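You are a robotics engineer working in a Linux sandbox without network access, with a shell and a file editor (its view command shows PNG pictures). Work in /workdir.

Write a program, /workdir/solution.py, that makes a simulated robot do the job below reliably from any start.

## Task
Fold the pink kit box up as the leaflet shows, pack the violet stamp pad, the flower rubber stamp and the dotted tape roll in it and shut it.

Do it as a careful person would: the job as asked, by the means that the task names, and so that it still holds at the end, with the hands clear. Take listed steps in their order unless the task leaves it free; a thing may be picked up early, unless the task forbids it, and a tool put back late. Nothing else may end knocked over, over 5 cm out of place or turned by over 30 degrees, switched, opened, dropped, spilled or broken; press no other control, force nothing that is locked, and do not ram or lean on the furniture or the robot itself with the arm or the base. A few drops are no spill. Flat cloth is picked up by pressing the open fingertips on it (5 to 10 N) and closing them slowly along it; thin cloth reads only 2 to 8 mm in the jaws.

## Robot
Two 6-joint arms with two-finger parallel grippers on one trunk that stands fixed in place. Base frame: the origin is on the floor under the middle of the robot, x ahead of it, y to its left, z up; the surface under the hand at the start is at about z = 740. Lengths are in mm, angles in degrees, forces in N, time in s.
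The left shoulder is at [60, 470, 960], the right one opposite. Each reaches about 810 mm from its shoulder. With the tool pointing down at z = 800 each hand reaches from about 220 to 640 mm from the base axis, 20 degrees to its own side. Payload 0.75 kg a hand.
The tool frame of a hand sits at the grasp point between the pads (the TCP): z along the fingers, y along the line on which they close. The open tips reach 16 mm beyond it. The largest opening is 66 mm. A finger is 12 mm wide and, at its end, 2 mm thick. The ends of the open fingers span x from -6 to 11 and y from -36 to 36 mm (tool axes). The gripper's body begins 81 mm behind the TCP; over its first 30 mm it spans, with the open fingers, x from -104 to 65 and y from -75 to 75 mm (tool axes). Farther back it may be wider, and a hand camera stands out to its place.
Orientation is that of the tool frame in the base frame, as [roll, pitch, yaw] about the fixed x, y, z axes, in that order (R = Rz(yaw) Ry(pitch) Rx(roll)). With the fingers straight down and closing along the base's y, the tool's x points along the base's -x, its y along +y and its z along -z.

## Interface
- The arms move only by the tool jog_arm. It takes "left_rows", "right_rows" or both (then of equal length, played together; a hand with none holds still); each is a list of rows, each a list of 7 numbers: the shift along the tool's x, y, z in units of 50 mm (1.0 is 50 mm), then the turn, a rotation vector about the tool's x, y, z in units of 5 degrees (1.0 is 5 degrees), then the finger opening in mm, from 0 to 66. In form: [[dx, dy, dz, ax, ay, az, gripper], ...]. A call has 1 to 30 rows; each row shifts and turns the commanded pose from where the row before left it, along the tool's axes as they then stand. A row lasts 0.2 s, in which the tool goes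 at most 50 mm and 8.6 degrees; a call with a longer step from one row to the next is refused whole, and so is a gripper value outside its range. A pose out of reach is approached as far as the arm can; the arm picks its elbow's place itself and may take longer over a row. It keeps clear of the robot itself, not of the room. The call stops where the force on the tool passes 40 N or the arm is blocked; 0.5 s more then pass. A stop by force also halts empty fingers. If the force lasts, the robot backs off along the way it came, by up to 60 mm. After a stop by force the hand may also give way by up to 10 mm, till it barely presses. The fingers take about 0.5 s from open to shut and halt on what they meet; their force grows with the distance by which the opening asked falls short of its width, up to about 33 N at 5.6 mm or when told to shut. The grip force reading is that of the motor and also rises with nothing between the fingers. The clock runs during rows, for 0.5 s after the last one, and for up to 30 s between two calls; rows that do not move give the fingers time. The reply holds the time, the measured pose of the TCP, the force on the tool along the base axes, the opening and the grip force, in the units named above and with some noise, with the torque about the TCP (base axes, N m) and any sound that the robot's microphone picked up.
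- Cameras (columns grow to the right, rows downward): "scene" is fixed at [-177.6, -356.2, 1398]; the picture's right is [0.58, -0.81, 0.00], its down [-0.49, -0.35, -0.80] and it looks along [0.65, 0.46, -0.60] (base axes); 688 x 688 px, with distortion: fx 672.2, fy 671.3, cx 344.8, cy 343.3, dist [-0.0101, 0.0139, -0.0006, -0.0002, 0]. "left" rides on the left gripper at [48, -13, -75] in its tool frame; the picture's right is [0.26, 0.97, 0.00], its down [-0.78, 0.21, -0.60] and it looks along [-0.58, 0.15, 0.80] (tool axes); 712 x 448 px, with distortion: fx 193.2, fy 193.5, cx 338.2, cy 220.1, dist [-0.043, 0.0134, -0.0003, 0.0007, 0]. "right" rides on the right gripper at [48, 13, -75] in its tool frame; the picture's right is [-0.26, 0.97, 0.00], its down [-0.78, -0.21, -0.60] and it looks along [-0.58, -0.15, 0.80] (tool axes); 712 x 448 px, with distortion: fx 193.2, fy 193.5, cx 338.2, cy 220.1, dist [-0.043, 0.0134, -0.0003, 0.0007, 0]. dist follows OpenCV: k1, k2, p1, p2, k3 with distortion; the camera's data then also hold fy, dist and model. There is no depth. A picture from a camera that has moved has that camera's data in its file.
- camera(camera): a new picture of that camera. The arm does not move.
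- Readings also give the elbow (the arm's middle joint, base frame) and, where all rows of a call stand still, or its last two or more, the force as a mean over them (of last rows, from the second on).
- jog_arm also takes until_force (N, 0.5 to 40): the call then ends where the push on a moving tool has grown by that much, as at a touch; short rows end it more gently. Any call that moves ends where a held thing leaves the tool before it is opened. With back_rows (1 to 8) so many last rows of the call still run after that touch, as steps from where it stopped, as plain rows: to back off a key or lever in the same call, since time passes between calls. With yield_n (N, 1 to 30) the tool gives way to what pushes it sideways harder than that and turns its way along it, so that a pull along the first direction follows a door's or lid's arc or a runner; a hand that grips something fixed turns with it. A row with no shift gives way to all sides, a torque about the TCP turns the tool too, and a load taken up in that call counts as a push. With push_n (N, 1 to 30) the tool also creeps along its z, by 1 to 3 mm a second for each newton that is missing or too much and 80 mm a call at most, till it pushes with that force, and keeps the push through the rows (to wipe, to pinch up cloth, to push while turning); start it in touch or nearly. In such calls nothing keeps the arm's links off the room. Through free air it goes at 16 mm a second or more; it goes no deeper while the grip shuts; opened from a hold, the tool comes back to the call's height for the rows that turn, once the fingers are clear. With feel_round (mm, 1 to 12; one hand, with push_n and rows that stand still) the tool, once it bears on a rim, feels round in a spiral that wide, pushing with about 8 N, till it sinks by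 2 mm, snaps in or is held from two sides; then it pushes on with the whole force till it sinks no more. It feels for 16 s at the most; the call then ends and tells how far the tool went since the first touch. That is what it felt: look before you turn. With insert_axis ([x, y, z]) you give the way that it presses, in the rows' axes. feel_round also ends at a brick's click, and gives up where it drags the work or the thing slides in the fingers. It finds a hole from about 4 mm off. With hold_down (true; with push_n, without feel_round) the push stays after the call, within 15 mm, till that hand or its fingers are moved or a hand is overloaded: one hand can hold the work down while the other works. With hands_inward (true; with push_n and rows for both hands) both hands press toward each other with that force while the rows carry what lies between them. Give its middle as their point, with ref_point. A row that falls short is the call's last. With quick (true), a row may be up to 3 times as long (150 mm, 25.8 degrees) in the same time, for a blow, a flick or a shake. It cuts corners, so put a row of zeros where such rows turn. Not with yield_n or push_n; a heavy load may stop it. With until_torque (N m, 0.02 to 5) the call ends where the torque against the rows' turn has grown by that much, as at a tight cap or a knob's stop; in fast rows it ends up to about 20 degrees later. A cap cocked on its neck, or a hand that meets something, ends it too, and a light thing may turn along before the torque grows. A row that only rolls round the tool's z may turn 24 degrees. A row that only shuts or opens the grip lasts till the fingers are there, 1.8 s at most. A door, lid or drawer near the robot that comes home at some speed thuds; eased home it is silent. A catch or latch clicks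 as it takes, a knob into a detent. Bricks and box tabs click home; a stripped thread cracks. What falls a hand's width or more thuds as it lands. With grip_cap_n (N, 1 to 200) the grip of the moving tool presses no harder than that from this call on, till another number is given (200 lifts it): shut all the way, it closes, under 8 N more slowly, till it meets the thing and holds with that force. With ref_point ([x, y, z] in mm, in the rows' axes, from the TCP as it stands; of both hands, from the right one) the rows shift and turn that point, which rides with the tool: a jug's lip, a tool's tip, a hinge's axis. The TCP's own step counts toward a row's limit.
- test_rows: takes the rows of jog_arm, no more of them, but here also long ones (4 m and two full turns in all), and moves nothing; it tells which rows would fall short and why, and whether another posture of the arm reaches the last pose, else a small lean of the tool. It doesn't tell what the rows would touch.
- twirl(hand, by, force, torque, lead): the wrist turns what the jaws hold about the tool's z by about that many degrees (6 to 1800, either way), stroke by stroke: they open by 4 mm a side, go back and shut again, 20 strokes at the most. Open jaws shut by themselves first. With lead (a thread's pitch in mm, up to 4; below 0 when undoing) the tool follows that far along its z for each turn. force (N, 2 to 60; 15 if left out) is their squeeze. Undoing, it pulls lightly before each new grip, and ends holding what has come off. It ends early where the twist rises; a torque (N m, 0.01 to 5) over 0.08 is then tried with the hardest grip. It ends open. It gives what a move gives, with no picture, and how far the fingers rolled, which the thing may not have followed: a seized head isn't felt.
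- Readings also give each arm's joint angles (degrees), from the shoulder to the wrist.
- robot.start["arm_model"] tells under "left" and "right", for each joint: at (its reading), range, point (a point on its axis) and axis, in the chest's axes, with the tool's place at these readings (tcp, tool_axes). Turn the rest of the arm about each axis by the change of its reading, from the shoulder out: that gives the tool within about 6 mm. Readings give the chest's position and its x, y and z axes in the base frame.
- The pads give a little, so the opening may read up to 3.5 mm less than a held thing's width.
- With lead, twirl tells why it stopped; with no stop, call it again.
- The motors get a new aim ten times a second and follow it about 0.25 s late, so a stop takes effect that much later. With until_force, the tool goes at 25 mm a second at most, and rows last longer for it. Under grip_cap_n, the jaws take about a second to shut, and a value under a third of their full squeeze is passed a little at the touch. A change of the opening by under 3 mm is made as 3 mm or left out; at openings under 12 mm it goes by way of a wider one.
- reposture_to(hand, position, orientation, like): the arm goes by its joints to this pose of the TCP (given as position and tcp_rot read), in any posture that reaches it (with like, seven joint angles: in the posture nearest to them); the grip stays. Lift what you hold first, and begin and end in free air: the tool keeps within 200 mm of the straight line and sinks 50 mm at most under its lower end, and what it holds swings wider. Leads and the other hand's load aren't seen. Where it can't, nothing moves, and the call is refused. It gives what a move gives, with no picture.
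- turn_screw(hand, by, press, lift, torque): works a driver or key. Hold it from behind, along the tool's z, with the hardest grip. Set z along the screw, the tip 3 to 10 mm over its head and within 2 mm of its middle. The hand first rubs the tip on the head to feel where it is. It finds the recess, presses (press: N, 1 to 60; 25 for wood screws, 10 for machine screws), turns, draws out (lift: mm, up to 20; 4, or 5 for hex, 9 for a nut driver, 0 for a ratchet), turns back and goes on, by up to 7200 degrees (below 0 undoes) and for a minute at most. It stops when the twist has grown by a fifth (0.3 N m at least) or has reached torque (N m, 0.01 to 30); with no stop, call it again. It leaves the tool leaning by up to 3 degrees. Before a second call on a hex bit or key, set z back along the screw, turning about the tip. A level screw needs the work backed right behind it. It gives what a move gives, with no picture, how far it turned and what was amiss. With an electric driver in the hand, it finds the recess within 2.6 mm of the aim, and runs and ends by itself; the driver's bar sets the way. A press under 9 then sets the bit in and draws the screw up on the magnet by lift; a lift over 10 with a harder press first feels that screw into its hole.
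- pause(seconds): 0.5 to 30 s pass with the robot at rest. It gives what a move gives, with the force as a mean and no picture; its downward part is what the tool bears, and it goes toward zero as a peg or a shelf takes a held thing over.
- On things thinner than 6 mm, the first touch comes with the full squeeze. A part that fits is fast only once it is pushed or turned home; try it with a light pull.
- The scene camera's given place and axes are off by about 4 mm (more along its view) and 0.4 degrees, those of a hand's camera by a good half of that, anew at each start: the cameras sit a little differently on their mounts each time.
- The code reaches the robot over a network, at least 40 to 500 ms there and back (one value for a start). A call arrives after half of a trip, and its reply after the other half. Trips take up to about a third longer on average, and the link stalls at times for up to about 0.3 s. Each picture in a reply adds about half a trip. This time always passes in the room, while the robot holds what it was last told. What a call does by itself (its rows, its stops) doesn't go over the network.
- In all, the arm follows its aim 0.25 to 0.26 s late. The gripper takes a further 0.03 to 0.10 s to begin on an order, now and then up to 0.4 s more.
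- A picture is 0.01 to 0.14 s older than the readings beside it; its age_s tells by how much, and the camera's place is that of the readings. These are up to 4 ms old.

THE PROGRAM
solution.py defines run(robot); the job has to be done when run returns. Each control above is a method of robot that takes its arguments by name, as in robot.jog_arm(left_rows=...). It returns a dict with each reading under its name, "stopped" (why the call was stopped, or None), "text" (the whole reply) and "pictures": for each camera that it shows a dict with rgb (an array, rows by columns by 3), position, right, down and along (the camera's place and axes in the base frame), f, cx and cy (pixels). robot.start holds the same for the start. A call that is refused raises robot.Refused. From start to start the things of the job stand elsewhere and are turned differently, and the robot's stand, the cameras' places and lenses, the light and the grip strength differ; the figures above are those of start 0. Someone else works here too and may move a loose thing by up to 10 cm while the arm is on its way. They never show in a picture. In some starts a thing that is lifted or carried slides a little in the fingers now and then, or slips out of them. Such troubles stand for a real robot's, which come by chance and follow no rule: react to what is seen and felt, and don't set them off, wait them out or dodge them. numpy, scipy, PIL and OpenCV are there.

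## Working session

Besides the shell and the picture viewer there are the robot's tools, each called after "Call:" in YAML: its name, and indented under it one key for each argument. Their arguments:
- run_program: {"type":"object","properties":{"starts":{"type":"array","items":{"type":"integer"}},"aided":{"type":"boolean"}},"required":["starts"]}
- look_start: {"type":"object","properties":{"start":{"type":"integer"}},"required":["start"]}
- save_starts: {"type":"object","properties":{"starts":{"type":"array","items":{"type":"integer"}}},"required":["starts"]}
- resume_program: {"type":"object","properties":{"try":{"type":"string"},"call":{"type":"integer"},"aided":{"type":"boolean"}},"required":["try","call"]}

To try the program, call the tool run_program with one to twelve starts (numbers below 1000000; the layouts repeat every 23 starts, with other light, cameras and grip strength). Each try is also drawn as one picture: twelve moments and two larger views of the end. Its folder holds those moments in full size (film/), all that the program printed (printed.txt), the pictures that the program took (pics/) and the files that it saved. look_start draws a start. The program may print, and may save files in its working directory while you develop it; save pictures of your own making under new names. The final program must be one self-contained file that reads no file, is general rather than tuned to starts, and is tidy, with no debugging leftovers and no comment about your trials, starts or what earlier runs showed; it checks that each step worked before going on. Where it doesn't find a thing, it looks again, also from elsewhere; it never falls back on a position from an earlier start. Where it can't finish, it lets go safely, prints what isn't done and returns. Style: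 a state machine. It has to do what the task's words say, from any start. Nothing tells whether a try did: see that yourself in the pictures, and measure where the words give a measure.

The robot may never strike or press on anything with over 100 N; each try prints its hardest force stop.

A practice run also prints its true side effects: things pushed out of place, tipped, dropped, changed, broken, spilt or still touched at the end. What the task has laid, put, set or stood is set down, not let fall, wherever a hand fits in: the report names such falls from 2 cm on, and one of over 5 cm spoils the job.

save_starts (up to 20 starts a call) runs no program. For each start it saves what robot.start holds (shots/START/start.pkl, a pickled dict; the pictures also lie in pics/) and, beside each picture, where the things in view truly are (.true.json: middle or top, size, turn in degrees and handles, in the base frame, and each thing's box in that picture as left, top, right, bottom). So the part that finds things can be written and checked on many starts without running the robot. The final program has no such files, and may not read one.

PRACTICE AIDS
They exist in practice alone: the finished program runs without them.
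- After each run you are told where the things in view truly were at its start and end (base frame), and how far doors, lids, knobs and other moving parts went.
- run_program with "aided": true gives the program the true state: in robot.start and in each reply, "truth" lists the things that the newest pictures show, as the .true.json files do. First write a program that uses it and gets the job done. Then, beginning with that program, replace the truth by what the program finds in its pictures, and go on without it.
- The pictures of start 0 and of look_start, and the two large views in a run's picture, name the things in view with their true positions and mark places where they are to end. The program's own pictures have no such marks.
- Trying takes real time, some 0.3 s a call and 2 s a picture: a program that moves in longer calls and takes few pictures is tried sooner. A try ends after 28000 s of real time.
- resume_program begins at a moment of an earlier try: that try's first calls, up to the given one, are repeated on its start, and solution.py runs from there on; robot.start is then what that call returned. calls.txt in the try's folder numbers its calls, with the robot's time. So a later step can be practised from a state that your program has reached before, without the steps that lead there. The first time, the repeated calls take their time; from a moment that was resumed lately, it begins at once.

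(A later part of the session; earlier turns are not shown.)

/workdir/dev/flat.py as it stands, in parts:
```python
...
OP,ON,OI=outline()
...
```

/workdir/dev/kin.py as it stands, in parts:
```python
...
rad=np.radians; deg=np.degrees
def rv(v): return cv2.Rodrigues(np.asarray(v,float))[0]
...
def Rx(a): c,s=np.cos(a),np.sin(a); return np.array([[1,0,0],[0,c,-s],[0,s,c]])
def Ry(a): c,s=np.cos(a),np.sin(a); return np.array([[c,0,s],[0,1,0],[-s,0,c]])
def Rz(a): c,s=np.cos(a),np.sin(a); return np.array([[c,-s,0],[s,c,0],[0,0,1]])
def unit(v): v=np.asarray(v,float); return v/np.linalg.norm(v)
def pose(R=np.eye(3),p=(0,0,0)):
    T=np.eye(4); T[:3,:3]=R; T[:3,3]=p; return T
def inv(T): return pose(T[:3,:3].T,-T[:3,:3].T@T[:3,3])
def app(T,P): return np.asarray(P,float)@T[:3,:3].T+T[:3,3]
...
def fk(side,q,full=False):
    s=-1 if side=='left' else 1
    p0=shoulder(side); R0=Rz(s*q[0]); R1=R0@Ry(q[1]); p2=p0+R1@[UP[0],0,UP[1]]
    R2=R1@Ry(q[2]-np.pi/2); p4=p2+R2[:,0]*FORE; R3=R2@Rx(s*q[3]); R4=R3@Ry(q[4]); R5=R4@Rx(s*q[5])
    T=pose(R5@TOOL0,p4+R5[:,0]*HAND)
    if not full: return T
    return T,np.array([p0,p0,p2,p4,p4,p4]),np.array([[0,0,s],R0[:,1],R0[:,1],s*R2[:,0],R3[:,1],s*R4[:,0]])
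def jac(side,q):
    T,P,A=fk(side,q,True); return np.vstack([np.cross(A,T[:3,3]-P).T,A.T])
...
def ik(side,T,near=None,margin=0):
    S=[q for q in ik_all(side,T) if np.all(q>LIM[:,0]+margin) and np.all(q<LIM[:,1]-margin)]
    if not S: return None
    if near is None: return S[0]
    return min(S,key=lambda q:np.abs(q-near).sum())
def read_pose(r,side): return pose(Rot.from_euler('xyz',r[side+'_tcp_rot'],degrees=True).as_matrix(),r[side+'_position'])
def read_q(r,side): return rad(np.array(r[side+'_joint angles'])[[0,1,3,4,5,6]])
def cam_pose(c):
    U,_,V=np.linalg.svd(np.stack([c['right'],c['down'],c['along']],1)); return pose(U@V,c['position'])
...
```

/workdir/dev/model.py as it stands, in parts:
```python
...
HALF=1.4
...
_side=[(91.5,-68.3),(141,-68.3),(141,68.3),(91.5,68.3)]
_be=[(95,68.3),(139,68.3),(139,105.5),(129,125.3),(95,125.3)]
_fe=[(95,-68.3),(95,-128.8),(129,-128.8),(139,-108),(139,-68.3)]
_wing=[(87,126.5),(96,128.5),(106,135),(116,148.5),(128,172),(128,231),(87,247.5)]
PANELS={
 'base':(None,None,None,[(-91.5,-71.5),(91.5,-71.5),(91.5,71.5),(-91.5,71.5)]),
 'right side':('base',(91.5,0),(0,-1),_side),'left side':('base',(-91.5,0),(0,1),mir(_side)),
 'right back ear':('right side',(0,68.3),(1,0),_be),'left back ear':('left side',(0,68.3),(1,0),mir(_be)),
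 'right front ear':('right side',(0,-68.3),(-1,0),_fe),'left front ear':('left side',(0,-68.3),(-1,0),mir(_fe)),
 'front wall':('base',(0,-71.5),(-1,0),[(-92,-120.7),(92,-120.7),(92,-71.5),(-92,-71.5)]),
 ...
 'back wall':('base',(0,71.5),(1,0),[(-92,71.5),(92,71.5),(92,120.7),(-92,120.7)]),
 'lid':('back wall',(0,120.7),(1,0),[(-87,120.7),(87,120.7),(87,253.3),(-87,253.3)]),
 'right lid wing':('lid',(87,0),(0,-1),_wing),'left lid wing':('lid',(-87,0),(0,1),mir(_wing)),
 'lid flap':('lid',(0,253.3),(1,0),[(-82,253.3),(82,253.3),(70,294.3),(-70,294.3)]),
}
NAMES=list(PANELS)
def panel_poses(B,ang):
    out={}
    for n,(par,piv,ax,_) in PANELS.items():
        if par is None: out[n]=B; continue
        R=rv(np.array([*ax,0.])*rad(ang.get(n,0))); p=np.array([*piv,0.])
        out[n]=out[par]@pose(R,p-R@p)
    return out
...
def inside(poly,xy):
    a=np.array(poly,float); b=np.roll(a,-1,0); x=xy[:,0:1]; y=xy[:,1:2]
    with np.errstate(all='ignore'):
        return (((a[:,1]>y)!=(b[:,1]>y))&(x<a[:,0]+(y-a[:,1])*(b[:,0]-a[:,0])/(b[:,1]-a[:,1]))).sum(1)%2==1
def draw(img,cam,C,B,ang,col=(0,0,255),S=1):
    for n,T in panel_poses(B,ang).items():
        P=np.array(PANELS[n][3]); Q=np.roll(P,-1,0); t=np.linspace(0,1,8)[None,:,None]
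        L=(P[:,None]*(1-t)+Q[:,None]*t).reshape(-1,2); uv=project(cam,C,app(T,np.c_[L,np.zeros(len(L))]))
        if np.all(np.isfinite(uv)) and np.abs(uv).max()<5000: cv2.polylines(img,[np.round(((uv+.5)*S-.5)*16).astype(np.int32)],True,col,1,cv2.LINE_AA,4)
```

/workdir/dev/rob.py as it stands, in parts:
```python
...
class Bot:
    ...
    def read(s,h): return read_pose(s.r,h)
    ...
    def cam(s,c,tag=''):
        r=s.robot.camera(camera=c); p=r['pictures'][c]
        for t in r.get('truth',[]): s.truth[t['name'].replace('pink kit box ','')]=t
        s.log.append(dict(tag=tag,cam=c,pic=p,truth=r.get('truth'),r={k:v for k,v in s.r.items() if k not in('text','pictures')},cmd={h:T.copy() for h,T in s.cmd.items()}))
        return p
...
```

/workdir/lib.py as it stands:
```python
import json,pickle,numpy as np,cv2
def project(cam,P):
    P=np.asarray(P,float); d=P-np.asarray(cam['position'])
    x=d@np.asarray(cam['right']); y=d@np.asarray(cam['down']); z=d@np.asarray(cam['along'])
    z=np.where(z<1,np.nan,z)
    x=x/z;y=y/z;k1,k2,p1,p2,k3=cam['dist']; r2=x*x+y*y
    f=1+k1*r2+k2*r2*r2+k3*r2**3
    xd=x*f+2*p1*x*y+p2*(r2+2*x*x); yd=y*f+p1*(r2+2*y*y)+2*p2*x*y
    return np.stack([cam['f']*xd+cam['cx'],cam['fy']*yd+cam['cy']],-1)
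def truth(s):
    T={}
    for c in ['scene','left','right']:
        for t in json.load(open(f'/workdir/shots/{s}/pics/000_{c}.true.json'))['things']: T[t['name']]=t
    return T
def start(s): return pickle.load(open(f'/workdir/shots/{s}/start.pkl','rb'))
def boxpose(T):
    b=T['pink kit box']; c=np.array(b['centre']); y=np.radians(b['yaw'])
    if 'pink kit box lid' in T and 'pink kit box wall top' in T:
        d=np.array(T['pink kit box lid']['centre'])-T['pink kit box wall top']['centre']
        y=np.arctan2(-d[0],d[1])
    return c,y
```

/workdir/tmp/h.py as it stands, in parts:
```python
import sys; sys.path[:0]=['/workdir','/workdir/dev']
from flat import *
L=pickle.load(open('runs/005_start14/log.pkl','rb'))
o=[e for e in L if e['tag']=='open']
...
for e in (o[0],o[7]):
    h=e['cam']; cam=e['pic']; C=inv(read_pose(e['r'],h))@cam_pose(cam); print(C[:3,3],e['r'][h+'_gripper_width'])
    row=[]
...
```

View /workdir/tmp/v.png

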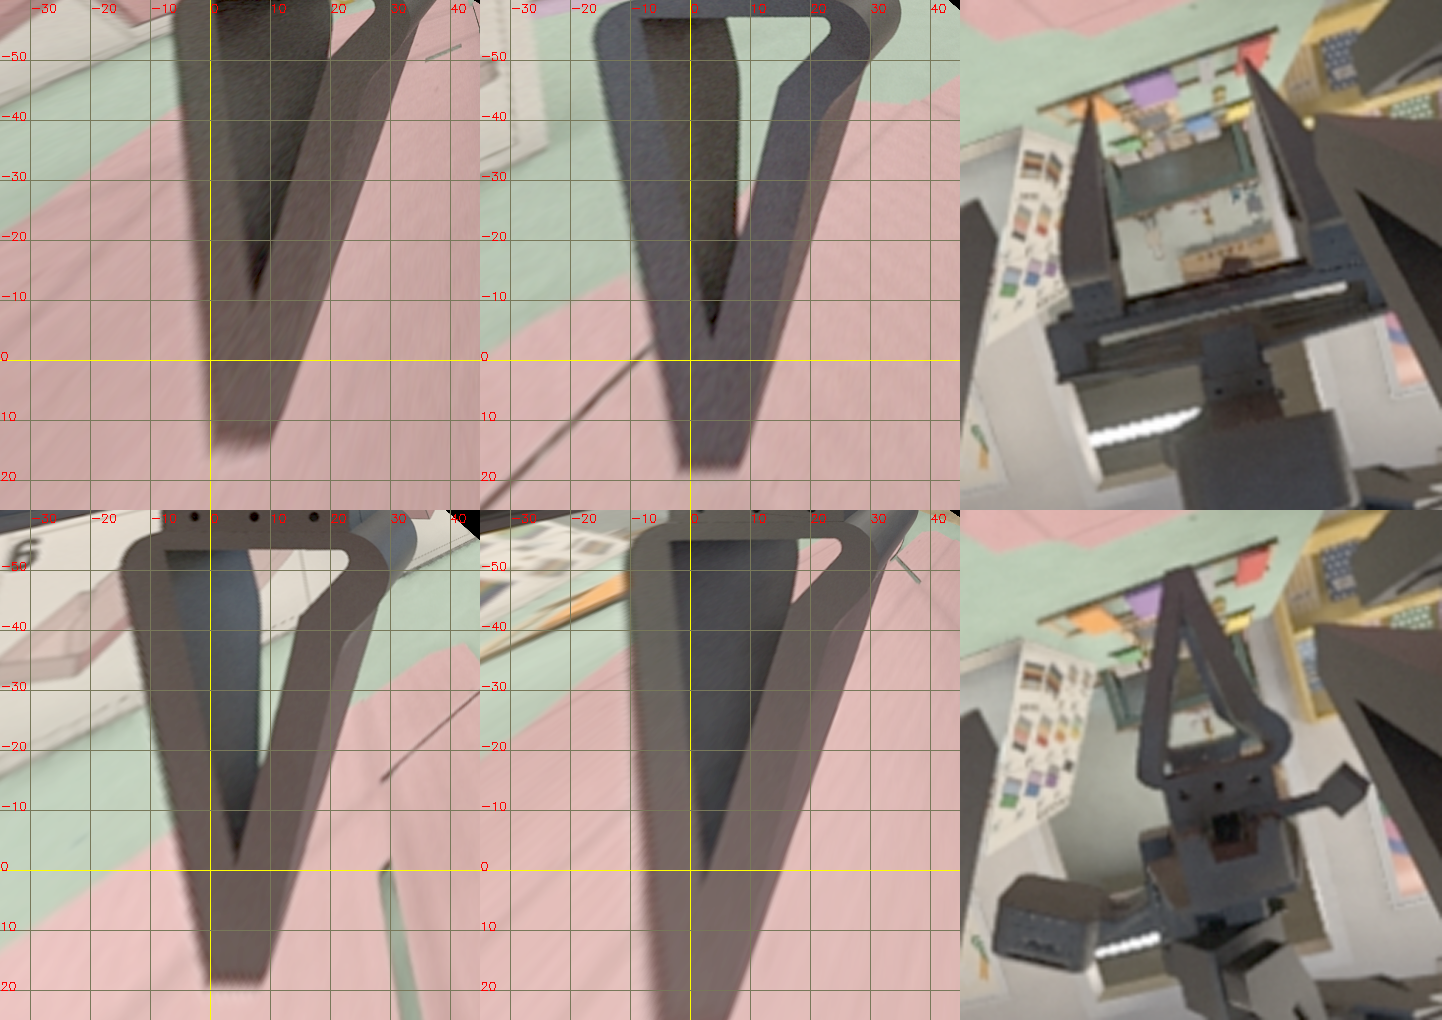

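```bash
cd /workdir; cat > tmp/i.py <<'E'
import sys; sys.path[:0]=['/workdir','/workdir/dev']
from flat import *
import lib
from scipy.optimize import least_squares
np.set_printoptions(precision=2,suppress=True,linewidth=200)
L=pickle.load(open('runs/005_start14/log.pkl','rb'))
D=[]
def add(key,h,cam,r):
    lum=cv2.GaussianBlur(cam['rgb'].astype(np.float32).mean(-1),(0,0),.5)
    D.append(dict(key=key,h=h,cam=cam,C=inv(read_pose(r,h))@cam_pose(cam),w=r[h+'_gripper_width'],lum=lum))
for e in L:
    if e['tag']=='open' and e['r'][e['cam']+'_gripper_width']>30: add((14,e['cam']),e['cam'],e['pic'],e['r'])
for s in range(40):
    st=lib.start(s)
    for h in ('left','right'): add((s,h),h,st['pictures'][h],st)
keys=sorted({d['key'] for d in D}); K={k:i for i,k in enumerate(keys)}
# g: line1 (x,y at z=16; x,y at z=-45), line3 (x,y at z=16; x,y at z=-25), tip z, tip y
g=np.array([-2,0,-15,1,8,2,18.5,11,16.5,0]); g0=g.copy(); M=np.zeros((len(keys),6))
def segs(g,w):
    out=[]
    for s in (-1,1):
        f=lambda x,y,z:np.array([x,s*(y+w/2),z])
        c=f(3,1,0)
        out+=[(f(g[0],g[1],16),f(g[2],g[3],-45),c,14),(f(g[4],g[5],16),f(g[6],g[7],-25),c,12),(f(0,g[9],g[8]),f(6,g[9],g[8]),c,3)]
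    return out
def pts(g,w):
    P=[];Tn=[];Cc=[]
    for a,b,c,n in segs(g,w):
        t=np.linspace(.07,.97,n)[:,None]; P.append(a+t*(b-a)); Tn.append(np.repeat([unit(b-a)],n,0)); Cc.append(np.repeat([c],n,0))
    return np.vstack(P),np.vstack(Tn),np.vstack(Cc)
def camof(d,m): return pose(p=m[:3])@d['C']@pose(rv(rad(m[3:])))
for rg in (10,7,4,3,2,2):
    for d in D:
        C=camof(d,M[K[d['key']]]); P,Tn,Cc=pts(g,d['w']); uv=project(d['cam'],C,P); t=project(d['cam'],C,P+Tn)-uv
        n=np.c_[t[:,1],-t[:,0]]; n/=np.linalg.norm(n,axis=1)[:,None]; n*=np.sign((n*(uv-project(d['cam'],C,Cc))).sum(1))[:,None]
        s=np.arange(-rg-1.5,rg+1.6,.5); S=uv[:,None]+n[:,None]*s[None,:,None]; pr=map_coordinates(d['lum'],[S[...,1],S[...,0]],order=1)
        dd=(pr[:,4:]-pr[:,:-4]); j=np.clip(dd.argmax(1),1,dd.shape[1]-2); i=np.arange(len(j)); a,b,c=dd[i,j-1],dd[i,j],dd[i,j+1]
        e=s[2:-2][j]+.25*np.clip((a-c)/(a-2*b+c-1e-9),-1,1); d['ok']=b>25; d['uv']=uv+n*e[:,None]; d['n']=n
    def f(x):
        g=x[:10]; M=x[10:].reshape(-1,6); r=[]
        for d in D:
            P,_,_=pts(g,d['w']); r.append(((project(d['cam'],camof(d,M[K[d['key']]]),P)-d['uv'])*d['n']).sum(1)*d['ok']/.3)
        return np.r_[np.concatenate(r),(g-g0)/5,(M/[2,2,2,.2,.2,.2]).ravel()]
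    n1=58*len(D); Sp=np.zeros((n1+10+M.size,10+M.size),bool); Sp[:n1,:10]=1
    for i,d in enumerate(D): k=K[d['key']]; Sp[58*i:58*i+58,10+6*k:16+6*k]=1
    Sp[n1:]=np.eye(10+M.size)
    o=least_squares(f,np.r_[g,M.ravel()],jac_sparsity=Sp,loss='soft_l1',max_nfev=25); g=o.x[:10]; M=o.x[10:].reshape(-1,6)
    print(rg,g,np.median(np.abs(o.fun[:n1][o.fun[:n1]!=0]))*.3,M.mean(0),M.std(0))
for k in [(14,'left'),(14,'right'),(4,'left'),(4,'right')]: print(k,M[K[k]])
E
python3 tmp/i.py
```

```text
10 [ -1.77   0.28 -22.96   5.82   8.     3.65  17.01  18.3   16.5    0.22] 0.09813905894605528 [ 0.11 -0.11 -0.27 -0.03  0.13  0.05] [1.56 1.37 2.38 0.23 0.16 0.19]
7 [ -1.54   0.17 -23.56   6.23   7.97   3.95  16.41  20.95  16.11   0.07] 0.08433752405414258 [ 0.12 -0.03 -0.26 -0.01  0.1   0.05] [1.79 1.41 2.32 0.13 0.13 0.16]
4 [ -1.59   0.19 -23.63   6.26   7.94   4.09  16.37  21.15  16.24   0.1 ] 0.07079474025787376 [ 0.11 -0.05 -0.21 -0.01  0.11  0.05] [1.8  1.41 2.31 0.13 0.12 0.16]
3 [ -1.6    0.19 -23.66   6.27   7.93   4.13  16.36  21.18  16.24   0.09] 0.06644946186477294 [ 0.11 -0.04 -0.18 -0.01  0.1   0.05] [1.8  1.41 2.32 0.13 0.13 0.16]
2 [ -1.62   0.19 -23.68   6.27   7.94   4.11  16.36  21.21  16.28   0.1 ] 0.06591616739861662 [ 0.1  -0.04 -0.15 -0.01  0.1   0.05] [1.8  1.4  2.31 0.13 0.13 0.16]
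2 [ -1.62   0.19 -23.69   6.27   7.93   4.14  16.36  21.21  16.28   0.09] 0.06581045878439283 [ 0.1  -0.04 -0.14 -0.01  0.1   0.05] [1.8  1.4  2.32 0.13 0.13 0.16]
(14, 'left') [ 0.2   0.07 -1.36  0.03  0.19  0.2 ]
(14, 'right') [ 0.96  0.93 -6.69  0.18  0.26 -0.15]
(4, 'left') [ 5.4   0.88 -5.53 -0.05 -0.13 -0.08]
(4, 'right') [-1.7  -1.78 -1.03 -0.14  0.22 -0.32]
```

```bash
cd /workdir; cat > tmp/j.py <<'E'
import sys; sys.path[:0]=['/workdir','/workdir/dev']
from flat import *
import collections
res=pickle.load(open('tmp/cal.pkl','rb')); A=collections.defaultdict(list)
for d in res:
    f=d['info']
    if f['n']<130: continue
    for i,r,sc,P in zip(f['idx'],f['r'],f['scale'],f['P']):
        if sc>.5: A[OI[i]].append((r/sc,P[2],r))
for k in sorted(A):
    a=np.array(A[k]); n=NAMES[k//20]; poly=PANELS[n][3]; j=k%20
    print(n,poly[j],poly[(j+1)%len(poly)],len(a),'top %.2f bottom %.2f'%tuple(np.median(a[m,0]) if m.sum()>5 else np.nan for m in (a[:,1]>0,a[:,1]<0)))
E
python3 tmp/j.py
```

```text
right side (141, -68.3) (141, 68.3) 404 top -0.02 bottom nan
left side (-91.5, 68.3) (-141, 68.3) 4 top nan bottom nan
left side (-141, 68.3) (-141, -68.3) 832 top -0.09 bottom -0.08
left side (-141, -68.3) (-91.5, -68.3) 2 top nan bottom nan
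right back ear (139, 68.3) (139, 105.5) 128 top -0.07 bottom nan
right back ear (139, 105.5) (129, 125.3) 45 top -0.35 bottom nan
right back ear (129, 125.3) (95, 125.3) 119 top -0.29 bottom -0.30
right back ear (95, 125.3) (95, 68.3) 8 top nan bottom -0.27
left back ear (-95, 125.3) (-129, 125.3) 155 top -0.30 bottom -0.09
left back ear (-129, 125.3) (-139, 105.5) 126 top -0.25 bottom -0.20
left back ear (-139, 105.5) (-139, 68.3) 244 top -0.09 bottom -0.01
left back ear (-95, 68.3) (-95, 125.3) 24 top 0.29 bottom nan
right front ear (95, -128.8) (129, -128.8) 120 top -0.08 bottom -0.33
right front ear (129, -128.8) (139, -108) 48 top 0.11 bottom nan
right front ear (139, -108) (139, -68.3) 81 top 0.04 bottom nan
left front ear (-139, -68.3) (-139, -108) 200 top 0.07 bottom 0.08
left front ear (-139, -108) (-129, -128.8) 98 top 0.05 bottom 0.08
left front ear (-129, -128.8) (-95, -128.8) 121 top -0.27 bottom 0.03
front wall (-92, -120.7) (92, -120.7) 10 top 1.37 bottom nan
inner wall (-86, -174.8) (-68, -174.8) 43 top -0.00 bottom nan
inner wall (-66, -177.8) (-35, -177.8) 92 top 0.06 bottom nan
inner wall (-33, -174.8) (33, -174.8) 200 top 0.04 bottom nan
inner wall (35, -177.8) (66, -177.8) 79 top 0.06 bottom nan
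inner wall (68, -174.8) (86, -174.8) 49 top 0.14 bottom nan
inner wall (86, -174.8) (88.5, -127.3) 144 top 0.14 bottom nan
inner wall (-88.5, -127.3) (-86, -174.8) 189 top 0.43 bottom 0.26
lid (87, 120.7) (87, 253.3) 43 top 0.34 bottom nan
lid (87, 253.3) (-87, 253.3) 31 top 0.75 bottom nan
lid (-87, 253.3) (-87, 120.7) 38 top 0.94 bottom 1.42
right lid wing (96, 128.5) (106, 135) 35 top -0.48 bottom -1.11
right lid wing (106, 135) (116, 148.5) 90 top -0.44 bottom -0.99
right lid wing (116, 148.5) (128, 172) 116 top 0.04 bottom -0.19
right lid wing (128, 172) (128, 231) 170 top -0.07 bottom nan
right lid wing (128, 231) (87, 247.5) 120 top -0.04 bottom nan
left lid wing (-87, 247.5) (-128, 231) 89 top -0.01 bottom nan
left lid wing (-128, 231) (-128, 172) 285 top 0.23 bottom 0.14
left lid wing (-128, 172) (-116, 148.5) 163 top 0.06 bottom -0.12
left lid wing (-116, 148.5) (-106, 135) 111 top -0.34 bottom -0.79
left lid wing (-106, 135) (-96, 128.5) 36 top nan bottom -1.17
left lid wing (-96, 128.5) (-87, 126.5) 33 top nan bottom -0.80
lid flap (82, 253.3) (70, 294.3) 156 top 0.24 bottom nan
lid flap (70, 294.3) (-70, 294.3) 291 top 0.01 bottom nan
lid flap (-70, 294.3) (-82, 253.3) 143 top 0.46 bottom 0.74
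```

```bash
cd /workdir; cat > tmp/k.py <<'E'
import sys; sys.path[:0]=['/workdir','/workdir/dev']
from kin import *
np.set_printoptions(precision=2,suppress=True,linewidth=200)
for run in ['004_start14','004_start4']:
  L=pickle.load(open(f'runs/{run}/log.pkl','rb'))
  for h in ['left','right']:
    prev=None; E=[];S=[];Tq=[]
    for e in L:
        if e['tag']!='cal' or e['cam']!=h: continue
        q=ik(h,read_pose(e['r'],h),read_q(e['r'],h)); qc=ik(h,e['cmd'][h],q)
        tau=jac(h,q).T@np.r_[np.array(e['r'][h+'_ft_force'])/1000,e['r'][h+'_wrist_torque']]
        if prev is not None: E.append(deg(qc-q)); S.append(np.sign(qc-prev)*(np.abs(qc-prev)>rad(2))); Tq.append(tau)
        prev=qc
    E=np.array(E);S=np.array(S);Tq=np.array(Tq); print(run,h)
    for j in range(6):
        k=np.polyfit(E[:,j],Tq[:,j],1)
        print(' ',j,'+: %.2f±%.2f  -: %.2f±%.2f'%(E[S[:,j]>0,j].mean(),E[S[:,j]>0,j].std(),E[S[:,j]<0,j].mean(),E[S[:,j]<0,j].std()),'tau fit',k,'res %.3f'%np.std(Tq[:,j]-np.polyval(k,E[:,j])))
E
python3 tmp/k.py
```

```text
004_start14 left
  0 +: 0.19±0.10  -: -0.34±0.11 tau fit [-1.19 -0.11] res 0.603
  1 +: 0.39±0.15  -: -0.90±0.30 tau fit [0.41 0.6 ] res 0.670
  2 +: 0.72±0.25  -: -0.49±0.28 tau fit [-4.35  0.78] res 1.588
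  3 +: 0.07±0.38  -: -0.20±0.29 tau fit [ 0.11 -0.07] res 0.170
  4 +: -0.03±0.24  -: -0.42±0.17 tau fit [1.6  0.65] res 2.249
  5 +: 0.32±0.25  -: -0.25±0.22 tau fit [-0.14 -0.  ] res 0.055
004_start14 right
  0 +: 0.30±0.09  -: -0.21±0.13 tau fit [-0.07 -0.15] res 0.597
  1 +: -0.53±1.15  -: -1.51±0.32 tau fit [0.21 1.08] res 0.575
  2 +: 0.80±0.30  -: 0.87±2.14 tau fit [-0.33  0.28] res 2.883
  3 +: 0.56±0.31  -: 0.16±0.27 tau fit [ 0.26 -0.15] res 0.164
  4 +: -0.72±1.14  -: -0.41±0.22 tau fit [-0.22 -0.13] res 2.237
  5 +: 0.39±0.27  -: -0.38±0.41 tau fit [-0.09  0.  ] res 0.069
004_start4 left
  0 +: 0.18±0.11  -: -0.26±0.12 tau fit [-1.12  0.14] res 0.498
  1 +: 0.57±0.33  -: -0.56±0.15 tau fit [0.37 0.49] res 0.584
  2 +: 0.14±0.23  -: -0.60±0.60 tau fit [-3.01 -0.15] res 2.352
  3 +: 0.20±0.52  -: 0.00±0.21 tau fit [0.06 0.02] res 0.185
  4 +: 0.15±0.36  -: -0.21±0.14 tau fit [-1.76  0.69] res 1.984
  5 +: 0.26±0.41  -: -0.60±0.15 tau fit [-0.13 -0.03] res 0.054
004_start4 right
  0 +: 0.18±0.08  -: -0.12±0.09 tau fit [-0.96 -0.24] res 0.617
  1 +: -1.02±1.05  -: -1.42±0.30 tau fit [0.35 1.47] res 0.790
  2 +: 0.78±0.30  -: 1.33±1.80 tau fit [-0.04  0.57] res 3.090
  3 +: 0.74±0.25  -: 0.47±0.20 tau fit [-0.08  0.04] res 0.141
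  4 +: -0.90±0.94  -: -0.54±0.23 tau fit [-1.09 -0.24] res 2.317
  5 +: 0.23±0.26  -: -0.41±0.28 tau fit [-0.15 -0.02] res 0.075
```

```bash
cd /workdir; cat > tmp/k.py <<'E'
import sys; sys.path[:0]=['/workdir','/workdir/dev']
from kin import *
np.set_printoptions(precision=2,suppress=True,linewidth=200,sign=' ',floatmode='fixed')
for run in ['004_start14']:
  L=pickle.load(open(f'runs/{run}/log.pkl','rb'))
  for h in ['left','right']:
    prev=None;n=0
    for e in L:
        if e['tag']!='cal' or e['cam']!=h: continue
        T=read_pose(e['r'],h); q=ik(h,T,read_q(e['r'],h)); qc=ik(h,e['cmd'][h],q)
        tau=jac(h,q).T@np.r_[np.array(e['r'][h+'_ft_force'])/1000,e['r'][h+'_wrist_torque']]
        n+=1
        if prev is not None and n<17: print(h[0],''.join('+' if x>0 else '-' for x in qc-prev),'q2 %3.0f'%deg(q[2]),'dp',e['cmd'][h][:3,3]-T[:3,3],'e',deg(qc-q),'tau',tau)
        prev=qc
E
python3 tmp/k.py
```

```text
l -+-++- q2  87 dp [ 4.66 -0.40  0.37] e [-0.29  0.47 -0.85 -0.14  0.15  0.08] tau [ 1.39  0.50  3.24 -0.34  2.07  0.05]
l +-+-++ q2 104 dp [-1.44  0.11  2.42] e [ 0.12 -0.59  0.39  0.07 -0.18  0.04] tau [ 0.06  0.30 -2.97 -0.04 -2.03 -0.04]
l ++-+-- q2  90 dp [-0.98 -3.92 -0.27] e [ 0.34  0.41 -0.53 -0.02 -0.17  0.00] tau [-0.20  0.15  3.08 -0.27  1.98  0.04]
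l -+--++ q2  84 dp [ 3.05 -0.30 -0.81] e [-0.06  0.50 -0.66 -0.42  0.15  0.49] tau [ 0.50  0.72  3.48  0.07  2.25 -0.06]
l ++---+ q2  78 dp [-0.39 -3.83 -0.56] e [ 0.24  0.39 -0.42 -0.25 -0.42  0.40] tau [-0.99  0.70  3.37  0.10  2.30 -0.03]
l --++-- q2  82 dp [ 0.84  2.72  6.39] e [-0.33 -1.06  0.63  0.36 -0.20 -0.66] tau [ 0.30  0.11 -3.31  0.07 -2.44  0.05]
l --+-++ q2 109 dp [ 0.39  4.31  1.13] e [-0.26 -0.58  0.56 -0.33  0.14  0.39] tau [-0.11  0.05 -2.75 -0.19 -1.90 -0.08]
l ++---+ q2  89 dp [-1.40 -4.31  0.27] e [ 0.20  0.36 -0.57  0.10 -0.31  0.30] tau [-1.11  0.07  2.81  0.31  1.95 -0.04]
l -+-+-+ q2  87 dp [ 2.81 -2.63 -0.40] e [-0.35  0.49 -0.70  0.73 -0.36 -0.11] tau [-0.12  0.12  2.92  0.19  1.79 -0.13]
l --+++- q2  95 dp [ 0.78  3.33  2.45] e [-0.43 -0.63  0.43  0.28  0.10 -0.38] tau [ 0.33 -0.29 -3.27  0.03 -2.22  0.07]
l -+-+-- q2  83 dp [ 5.11  0.18 -0.43] e [-0.36  0.42 -0.56  0.06 -0.24 -0.07] tau [ 1.34  0.15  2.85 -0.21  2.14  0.02]
l --++-+ q2 115 dp [ 1.02  4.88  2.72] e [-0.38 -0.86  0.62 -0.67 -0.38  0.86] tau [-0.31  0.97 -2.14  0.12 -1.39 -0.11]
l ++--++ q2  44 dp [-0.61 -1.42 -0.52] e [ 0.23  0.01  0.09 -0.30 -0.35  0.15] tau [ 0.48  2.59  5.07 -0.22  4.06 -0.06]
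l +-+--- q2  54 dp [-2.40  0.34  8.84] e [ 0.16 -1.57  1.26  0.07 -0.54 -0.42] tau [-1.36 -0.37 -3.56 -0.18 -3.31  0.09]
l +-+--+ q2 118 dp [-1.91  1.59  1.93] e [-0.00 -0.81  0.83  0.06 -0.67  0.13] tau [-0.01 -0.03 -2.93 -0.36 -1.38 -0.03]
r --++-- q2  76 dp [ 0.45 -1.36 11.83] e [-0.20 -1.55  0.92  0.64 -0.78 -0.91] tau [-0.03  0.63 -3.04  0.31 -2.13  0.15]
r +-+--+ q2  99 dp [-4.06  1.03  8.24] e [ 0.42 -1.25  0.70 -0.24 -0.61  0.78] tau [-0.18  0.88 -2.35 -0.14 -1.31  0.02]
r -+-++- q2  24 dp [ 1.29 -0.51  1.23] e [-0.12 -1.04  1.99 -0.17 -1.42  0.57] tau [-1.17  1.51  2.83 -0.13  3.12  0.06]
r +-+++- q2  49 dp [-4.85  1.38 14.18] e [ 0.29 -2.13  1.49  0.60 -0.66 -0.29] tau [-0.17 -0.50 -3.93  0.04 -3.77  0.06]
r --+--+ q2  92 dp [ 0.80 -0.69  8.73] e [-0.27 -1.22  0.42  0.61 -0.11  0.10] tau [ 0.42  0.40 -2.93  0.14 -1.91 -0.03]
r ++-++- q2  67 dp [-3.48  2.87  0.55] e [ 0.27 -0.06  0.06  0.56 -0.38 -0.37] tau [-0.52  0.95  3.55 -0.25  2.47  0.07]
r --++-- q2  95 dp [ 1.35 -1.57  7.57] e [-0.45 -1.03  0.35  0.96 -0.03 -0.82] tau [ 0.13  0.53 -2.82  0.18 -1.86  0.03]
r ++--+- q2  56 dp [-2.93  2.96  0.93] e [ 0.26 -0.01 -0.06  0.43 -0.30 -0.68] tau [-0.18  1.39  3.86 -0.18  2.87  0.10]
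r --++-+ q2  83 dp [ 0.43 -0.54 10.11] e [-0.21 -1.42  0.83  0.86 -0.39 -0.01] tau [-1.32  0.76 -2.81  0.07 -2.25 -0.12]
r ++--+- q2  68 dp [-1.07  1.58  0.24] e [ 0.19  0.12 -0.25 -0.05  0.00 -0.06] tau [ 0.55  0.83  3.41 -0.01  2.41  0.08]
r -+-+-+ q2  55 dp [ 2.46  0.10  2.75] e [-0.27 -0.23  0.18  0.65 -0.43  0.26] tau [ 1.26  1.16  3.62 -0.36  2.85 -0.13]
r +---++ q2  52 dp [-1.63  2.88 20.42] e [ 0.21 -2.05  0.29  0.15 -0.29  0.25] tau [-0.28  2.71  1.02 -0.05 -0.32 -0.05]
r --++-- q2  72 dp [ 0.65 -1.00 11.85] e [-0.31 -1.52  0.74  0.84 -0.19 -0.84] tau [-0.98  0.56 -2.08 -0.02 -1.97  0.01]
r +-+--+ q2 110 dp [-4.91  1.04  6.40] e [ 0.43 -1.26  0.74 -0.16 -0.61  0.69] tau [ 0.45  0.87 -2.46 -0.52 -1.23 -0.03]
r -+-++- q2  70 dp [-0.02  0.81  0.10] e [-0.17  0.24 -0.45  0.58  0.33 -0.19] tau [ 0.28  0.82  3.33  0.12  2.30  0.04]
```

```bash
cd /workdir; python3 - <<'E'
s=open('dev/model.py').read()
s=s.replace("(129,125.3),(95,125.3)","(128.7,125),(95,125)").replace("(87,126.5),(96,128.5),(106,135),(116,148.5)","(87,127.3),(96,129.3),(105.3,135.6),(116,148.7)")
s=s.replace("[(-87,120.7),(87,120.7),(87,253.3),(-87,253.3)]","[(-87.8,120.7),(87.8,120.7),(87.8,254.1),(-87.8,254.1)]").replace("[(-82,253.3),(82,253.3),(70,294.3),(-70,294.3)]","[(-82.4,253.3),(82.4,253.3),(70.4,294.3),(-70.4,294.3)]")
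open('dev/model.py','w').write(s)
E
cat > dev/track.py <<'E'
from model import *
from scipy.ndimage import map_coordinates
HINGES=NAMES[1:]
ARM={'left':0,'right':12}; SCENE=24; BOX=30; ANG=36; SHAKE=50; NX=56
def lineage(n): return [] if n=='base' else lineage(PANELS[n][0])+[HINGES.index(n)]
def edge_samples(step=5):
    P=[];N=[];K=[];E=[]
    for k,(n,(_,_,_,poly)) in enumerate(PANELS.items()):
        a=np.array(poly,float); b=np.roll(a,-1,0)
        for j,(p,q) in enumerate(zip(a,b)):
            L=np.linalg.norm(q-p)
            if L<8: continue
            for t in np.linspace(3/L,1-3/L,max(1,int(L/step))):
                P.append([*(p+t*(q-p)),0]);N.append([(q[1]-p[1])/L,(p[0]-q[0])/L,0]);K.append(k);E.append(20*k+j)
    return np.array(P),np.array(N),np.array(K),np.array(E)
EP,EN,EK,EE=edge_samples()
CARRIES=np.array([[j in lineage(n) for j in range(len(HINGES))] for n in NAMES])
FINGER_EDGES=[((-1.6,.2,16),(-23.7,6.3,-45),14),((7.9,4.1,16),(16.4,21.2,-25),12),((0,.1,16.3),(6,.1,16.3),3)]
def sample(img,uv,order=1): return map_coordinates(img,[uv[...,1],uv[...,0]],order=order,mode='nearest')
def peak(d,s):
    j=np.clip(d.argmax(1),1,d.shape[1]-2); i=np.arange(len(j)); a,b,c=d[i,j-1],d[i,j],d[i,j+1]
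    return s[j]+(s[1]-s[0])*np.clip(.5*(a-c)/np.minimum(a-2*b+c,-1e-9),-.5,.5),b
def hits(poses,eye,X):
    """For rays from eye through X: the ray parameter (1 at X) at which each panel is hit, or inf."""
    out=np.full((len(X),len(NAMES)),np.inf)
    for k,n in enumerate(NAMES):
        Ti=inv(poses[n]); e=app(Ti,eye); x=app(Ti,X)
        with np.errstate(all='ignore'): t=e[2]/(e[2]-x[:,2])
        t=np.where(np.isfinite(t),t,-1); ok=(t>0)&inside(PANELS[n][3],(e+t[:,None]*(x-e))[:,:2]); out[ok,k]=t[ok]
    return out
class View:
    def __init__(s,name,pic,r):
        s.name=name; s.pic=pic; s.C=cam_pose(pic)
        f=cv2.GaussianBlur(pic['rgb'].astype(np.float32),(0,0),.6); tot=f.sum(-1)
        s.pink=(f[...,0]-f[...,1])/(tot+20); s.lum=tot/3
        lit=s.lum[s.pink>.04]; s.level=np.percentile(lit,70) if len(lit)>50 else 120
        s.dark=cv2.dilate(((s.lum<.5*s.level)&(s.pink<.05)|(s.lum<.25*s.level)).astype(np.uint8),np.ones((3,3)))
        if name in ARM: s.q=read_q(r,name); s.T=read_pose(r,name); s.width=r[name+'_gripper_width']
class Tracker:
    def __init__(s):
        s.x=np.zeros(NX); s.x[BOX+2]=741.4
        arm=[*rad([1.5,1.5,1.5,3,3,3]),2.5,2.5,3,*rad([.2]*3)]
        s.P=np.diag(np.array(arm*2+[5,5,5,*rad([.5]*3)]+[10,10,1,1e-4,1e-4,rad(3)]+[1e-4]*14+[0]*6)**2)
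    def box(s,x=None):
        x=s.x if x is None else x; return pose(Rz(x[BOX+5])@Ry(x[BOX+4])@Rx(x[BOX+3]),x[BOX:BOX+3])
    def angles(s,x=None): return dict(zip(HINGES,deg((s.x if x is None else x)[ANG:SHAKE])))
    def poses(s,x=None): return panel_poses(s.box(x),s.angles(x))
    def reset(s,i,value,sigma):
        if value is not None: s.x[i]=value
        s.P[i,:]=0; s.P[:,i]=0; s.P[i,i]=sigma**2
    def expect(s,name,angle,sigma): s.reset(ANG+HINGES.index(name),None if angle is None else rad(angle),rad(sigma))
    def slipped(s,mm,turn):
        for i,v in ((BOX,mm),(BOX+1,mm),(BOX+5,rad(turn))): s.P[i,i]+=v*v
    def offsets(s,h): return s.x[ARM[h]:ARM[h]+6]
    def true_pose(s,h,q,T,x=None):
        x=s.x if x is None else x; return fk(h,q+x[ARM[h]:ARM[h]+6])@inv(fk(h,q))@T
    def mount(s,v,x):
        m=x[ARM[v.name]+6:ARM[v.name]+12]; return pose(p=m[:3])@inv(v.T)@v.C@pose(rv(m[3:]))
    def camera(s,v,x=None):
        x=s.x if x is None else x
        C=s.true_pose(v.name,v.q,v.T,x)@s.mount(v,x) if v.name in ARM else v.C@pose(rv(x[SCENE+3:SCENE+6]),x[SCENE:SCENE+3])
        return C@pose(rv(x[SHAKE+3:]),x[SHAKE:SHAKE+3])
    def twists(s,f,x,idx):
        """Small motions (in its own axes) of the frame f(x) per unit of each listed state."""
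        Fi=inv(f(x)); out=np.zeros((6,NX))
        for i in idx:
            y=x.copy(); y[i]+=1e-5; D=Fi@f(y); out[:,i]=np.array([*D[:3,3],D[2,1],D[0,2],D[1,0]])/1e-5
        return out
    def normals(s,v,C,X,tangent,outward):
        uv=project(v.pic,C,X); G=np.stack([project(v.pic,C,X+.01*e)-uv for e in np.eye(3)],-1)/.01
        t=np.einsum('nij,nj->ni',G,tangent); n=np.c_[t[:,1],-t[:,0]]; n/=np.linalg.norm(n,axis=1)[:,None]+1e-12
        g=np.einsum('ni,nij->nj',n,G); sg=np.where((g*outward).sum(1)<0,-1,1)[:,None]
        return uv,n*sg,g*sg
    def camera_rows(s,C,X,g,tw): return -np.c_[g@C[:3,:3],np.cross(X-C[:3,3],g)@C[:3,:3]]@tw
    def finger_edges(s,v,x,reach):
        X=[];Tn=[];O=[]
        for side in (-1,1):
            for a,b,n in FINGER_EDGES:
                a,b,c=[np.array([p[0],side*(p[1]+v.width/2),p[2]]) for p in (a,b,(3,1,0))]
                for t in np.linspace(.07,.97,n): X.append(a+t*(b-a)); Tn.append(unit(b-a)); O.append(c)
        X=np.array(X); C=s.mount(v,x); uv,n,g=s.normals(v,C,X,np.array(Tn),X-np.array(O))
        sg=np.sign((n*(uv-project(v.pic,C,np.array(O)))).sum(1))[:,None]; n=n*sg; g=g*sg
        o=np.arange(-reach-1.5,reach+1.6,.5); pr=sample(v.lum,uv[:,None]+n[:,None]*o[:,None])
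        e,st=peak((pr[:,4:]-pr[:,:-4])/(pr[:,:-4]+30),o[2:-2]); ok=st>.35; k=ARM[v.name]+6
        return s.camera_rows(C,X,g,s.twists(lambda y:s.mount(v,y),x,range(k,k+6)))[ok],e[ok],np.full(ok.sum(),3.)
    def box_edges(s,v,x,P,least):
        C=s.camera(v,x); eye=C[:3,3]; poses=s.poses(x); T=np.array([poses[n] for n in NAMES])[EK]; R=T[:,:3,:3]
        mid=np.einsum('nij,nj->ni',R,EP)+T[:,:3,3]; m=np.einsum('nij,nj->ni',R,EN); up=R[:,:,2]; look=eye-mid
        face=np.sign((look*up).sum(1)); rim=(look*m).sum(1)>0
        X=mid+up*(HALF*face*np.where(rim,-1,1))[:,None]; tan=np.cross(up,m)
        out=np.cross(tan,look); out/=np.linalg.norm(out,axis=1)[:,None]; out*=np.sign((out*(m+(X-mid))).sum(1))[:,None]
        uv,n,g=s.normals(v,C,X,tan,out); H,W=v.lum.shape; dist=np.linalg.norm(look,axis=1); px=np.linalg.norm(g,axis=1)
        ok=np.isfinite(px)&(uv[:,0]>4)&(uv[:,0]<W-5)&(uv[:,1]>4)&(uv[:,1]<H-5)&((look@C[:3,2])<-.35*dist)
        for gap in (np.full(len(px),2.),np.maximum(4/px,4)):
            i=np.where(ok)[0]; ok[i]=~np.isfinite(hits(poses,eye,X[i]+out[i]*gap[i,None])).any(1)
        X,uv,n,g,K,E=X[ok],uv[ok],n[ok],g[ok],EK[ok],EE[ok]
        own=range(ARM[v.name],ARM[v.name]+12) if v.name in ARM else range(SCENE,SCENE+6)
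        J=s.camera_rows(C,X,g,s.twists(lambda y:s.camera(v,y),x,[*own,*range(SHAKE,NX)]))
        J-=s.camera_rows(s.box(x),X,g,s.twists(s.box,x,range(BOX,ANG)))
        for j,name in enumerate(HINGES):
            _,piv,ax,_=PANELS[name]; F=poses[name]
            J[:,ANG+j]=CARRIES[K,j]*(np.cross(F[:3,:3]@[*ax,0],X-app(F,[*piv,0]))*g).sum(1)
        reach=np.clip(least*np.sqrt(((J@P)*J).sum(1)),2.5,40)
        if not len(X): return J,reach,reach,None
        o=np.arange(-np.ceil(reach.max())-2,np.ceil(reach.max())+2.1,.5); S=uv[:,None]+n[:,None]*o[:,None]
        pr=sample(v.pink,S); dk=sample(v.dark,S,0); o=o[2:-2]
        d=np.where((dk[:,:-4]+dk[:,4:]>0)|(pr[:,:-4]<.01)|(pr[:,4:]>.03)|(np.abs(o)>reach[:,None]+1),0,pr[:,:-4]-pr[:,4:])
        e,st=peak(d*(1-.3*np.abs(o)/(reach[:,None]+1)),o); ok=st>.03
        count=np.bincount(E[ok],minlength=E.max()+1)[E]; w=4/(1+count/4)
        return J[ok],e[ok],w[ok],dict(uv=uv,n=n,e=e,ok=ok,K=K,reach=reach)
    def update(s,views,fingers=False,shake=1.):
        for v in views:
            for i,sg in enumerate([.3]*3+[rad(.08)]*3): s.reset(SHAKE+i,0,sg*shake)
            x0=s.x.copy(); x=x0.copy(); A=np.linalg.inv(s.P); mind=[3,2.5,1.7,1.2,.8,.5,.3,.15,.05]
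            for k,span in enumerate(mind):
                J,e,w,info=s.box_edges(v,x,s.P,span); tol=np.maximum(info['reach'][info['ok']]/5,.5) if info else e
                if fingers:
                    Jf,ef,wf=s.finger_edges(v,x,max(2,12-2*k)); J=np.r_[J,Jf]; e=np.r_[e,ef]; w=np.r_[w,wf]; tol=np.r_[tol,np.full(len(ef),max(.5,2.5-.5*k))]
                d=np.zeros(NX)
                for _ in range(8):
                    r=e-J@d; ww=w/(1+(r/tol)**2)**(1 if k<4 else 2)*(.5/tol)**(1 if k<4 else 2)
                    Hs=J.T@(J*ww[:,None])+A; d=np.linalg.solve(Hs,J.T@(ww*e)-A@(x-x0))
                x=x+d
            s.x=x; P=np.linalg.inv(Hs); s.P=(P+P.T)/2; v.info=info; v.x=x.copy(); r=e-J@d
            v.good=int((np.abs(r)<1).sum()); v.found=len(r)
    def sigma(s,name): return deg(np.sqrt(s.P[(ANG+HINGES.index(name),)*2]))
def overlay(tr,v,S=1,gamma=.8):
    im=cv2.resize((255*(v.pic['rgb'][...,::-1]/255.)**gamma).astype(np.uint8),None,fx=S,fy=S,interpolation=cv2.INTER_CUBIC); x=getattr(v,'x',tr.x)
    draw(im,v.pic,tr.camera(v,x),tr.box(x),tr.angles(x),(255,80,0),S)
    f=getattr(v,'info',None)
    if f:
        for p,ok,e in zip(f['uv']+f['n']*f['e'][:,None]*f['ok'][:,None],f['ok'],f['e']):
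            if ok: cv2.circle(im,tuple(int(a) for a in (p+.5)*S),1,(0,255,255) if abs(e)<1 else (0,0,255),-1)
    return im
E
cat > tmp/l.py <<'E'
import sys; sys.path[:0]=['/workdir','/workdir/dev']
from track import *
import lib,time
np.set_printoptions(precision=2,suppress=True,linewidth=200)
for run,s in [('004_start14',14),('004_start4',4)]:
    L=pickle.load(open(f'runs/{run}/log.pkl','rb')); c,y=lib.boxpose(lib.truth(s)); tr=Tracker(); tr.x[BOX:BOX+2]=c[:2]+[5,-4]; tr.x[BOX+5]=y+.02
    V=[View(e['cam'],e['pic'],e['r']) for e in L if 'cam' in e]; t=time.time()
    order=[V[0]]+[v for p in zip(V[1:23],V[23:]) for v in p]
    for i,v in enumerate(order):
        if v.name in ARM: T0=tr.camera(v,np.r_[tr.x[:SHAKE],np.zeros(6)])@inv(tr.mount(v,tr.x)); B0=tr.box()
        tr.update([v],fingers=v.name in ARM and i<8)
        if v.name in ARM and i<20: T1=tr.camera(v)@inv(tr.mount(v,tr.x)); print(v.name,v.good,v.found,'innov',(inv(tr.box())@T1-inv(B0)@T0)[:3,3])
    print(time.time()-t,tr.x[BOX:BOX+3],deg(tr.x[BOX+5]),c,deg(y))
    for h in ARM: print(h,deg(tr.offsets(h)),tr.x[ARM[h]+6:ARM[h]+9],deg(np.sqrt(np.diag(tr.P)[ARM[h]:ARM[h]+6])))
E
python3 tmp/l.py
```

```text
left 204 206 innov [-2.09  3.72 -0.3 ]
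right 265 268 innov [  1.24 -11.58  -1.12]
left 157 159 innov [-1.58 -1.43  1.63]
right 196 211 innov [0.16 1.58 0.47]
left 241 264 innov [ 0.15  0.03 -0.03]
right 203 236 innov [0.3  1.04 0.51]
left 122 140 innov [-0.35 -0.21  0.29]
right 105 106 innov [-1.04 -1.08 -1.37]
left 162 163 innov [0.28 1.22 0.01]
right 147 150 innov [ 0.18 -0.6  -0.13]
left 104 107 innov [-0.29 -0.02  0.16]
right 199 202 innov [ 0.42  0.01 -0.18]
left 116 118 innov [-0.13  0.07  0.1 ]
right 159 160 innov [ 0.1  -0.03  0.12]
left 191 192 innov [ 0.29 -0.19  0.31]
right 182 183 innov [ 0.15 -0.14  0.23]
left 141 143 innov [-0.42 -0.09  0.26]
right 150 154 innov [ 0.   -0.31  0.2 ]
left 100 100 innov [-0.34  0.09 -0.13]
3.175042152404785 [379.12  50.24 741.82] 1.9471492611879457 [384.  52. 741.] 2.02569437812268
left [-0.89 -0.8   0.55  3.27  1.2   4.18] [ 0.77  0.88 -0.54] [0.04 0.07 0.09 0.04 0.05 0.08]
right [-0.6  -0.07  0.06  0.81  2.81  2.21] [ 1.02  0.84 -6.2 ] [0.04 0.07 0.09 0.03 0.05 0.09]
left 217 221 innov [ 0.94 -1.74  1.9 ]
right 192 195 innov [ 3.2   0.43 -5.76]
left 119 147 innov [0.95 0.06 0.64]
right 193 215 innov [-0.08 -0.19  0.21]
left 206 249 innov [-0.18 -0.44 -0.  ]
right 216 263 innov [ 1.02 -1.05 -0.38]
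left 106 127 innov [-0.15  0.01 -0.07]
right 158 162 innov [ 0.22 -0.06 -0.48]
left 166 169 innov [-0.44 -0.02 -0.3 ]
right 143 145 innov [ 0.15 -0.03 -0.43]
left 103 106 innov [0.02 0.04 0.36]
right 148 152 innov [-0.44 -0.35  0.01]
left 101 101 innov [-0.29 -0.03  0.27]
right 149 151 innov [ 0.45 -0.29  0.69]
left 113 116 innov [0.02 0.02 0.18]
right 133 135 innov [ 0.36 -0.01 -0.21]
left 188 190 innov [ 0.03 -0.38 -0.02]
right 189 194 innov [-0.11 -0.89 -0.29]
left 134 134 innov [0.5  0.26 0.37]
3.131391763687134 [394.66   4.34 740.32] -2.89438599480641 [392.   9. 741.] -2.3936069672848217
left [ 0.09 -0.17  0.09  1.1  -1.77 -2.18] [ 5.51  1.1  -4.46] [0.03 0.07 0.1  0.04 0.05 0.1 ]
right [ 0.66  0.68 -0.51 -3.68  0.63  1.51] [-1.14 -0.99 -0.52] [0.04 0.06 0.08 0.03 0.05 0.08]
```

```bash
cd /workdir; cat > tmp/m.py <<'E'
import sys; sys.path.insert(0,'/workdir')
from lib import *
S=.3
xs=np.arange(850,100,-1/S); ys=np.arange(700,-520,-1/S)
Y,X=np.meshgrid(ys,xs); ims=[]
for s in range(23):
    cam=start(s)['pictures']['scene']; uv=np.nan_to_num(project(cam,np.stack([X,Y,0*X+740],-1)),nan=-1).astype(np.float32)
    im=cv2.remap(cam['rgb'],uv[...,0],uv[...,1],cv2.INTER_AREA)[...,::-1].copy()
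    for x in range(200,850,100): cv2.line(im,(0,int((850-x)*S)),(999,int((850-x)*S)),(0,255,255) if x==400 else (200,200,200)); cv2.putText(im,str(x),(0,int((850-x)*S)),0,.3,(0,255,255))
    for y in range(-400,700,200): cv2.line(im,(int((700-y)*S),0),(int((700-y)*S),999),(0,255,255) if y==0 else (200,200,200))
    cv2.putText(im,str(s),(330,20),0,.6,(0,0,255),2); ims.append(im)
ims.append(0*im)
cv2.imwrite('tmp/v.png',np.vstack([np.hstack(ims[i:i+4]) for i in range(0,24,4)]))
E
python3 tmp/m.py
```

```text
(no output)
```

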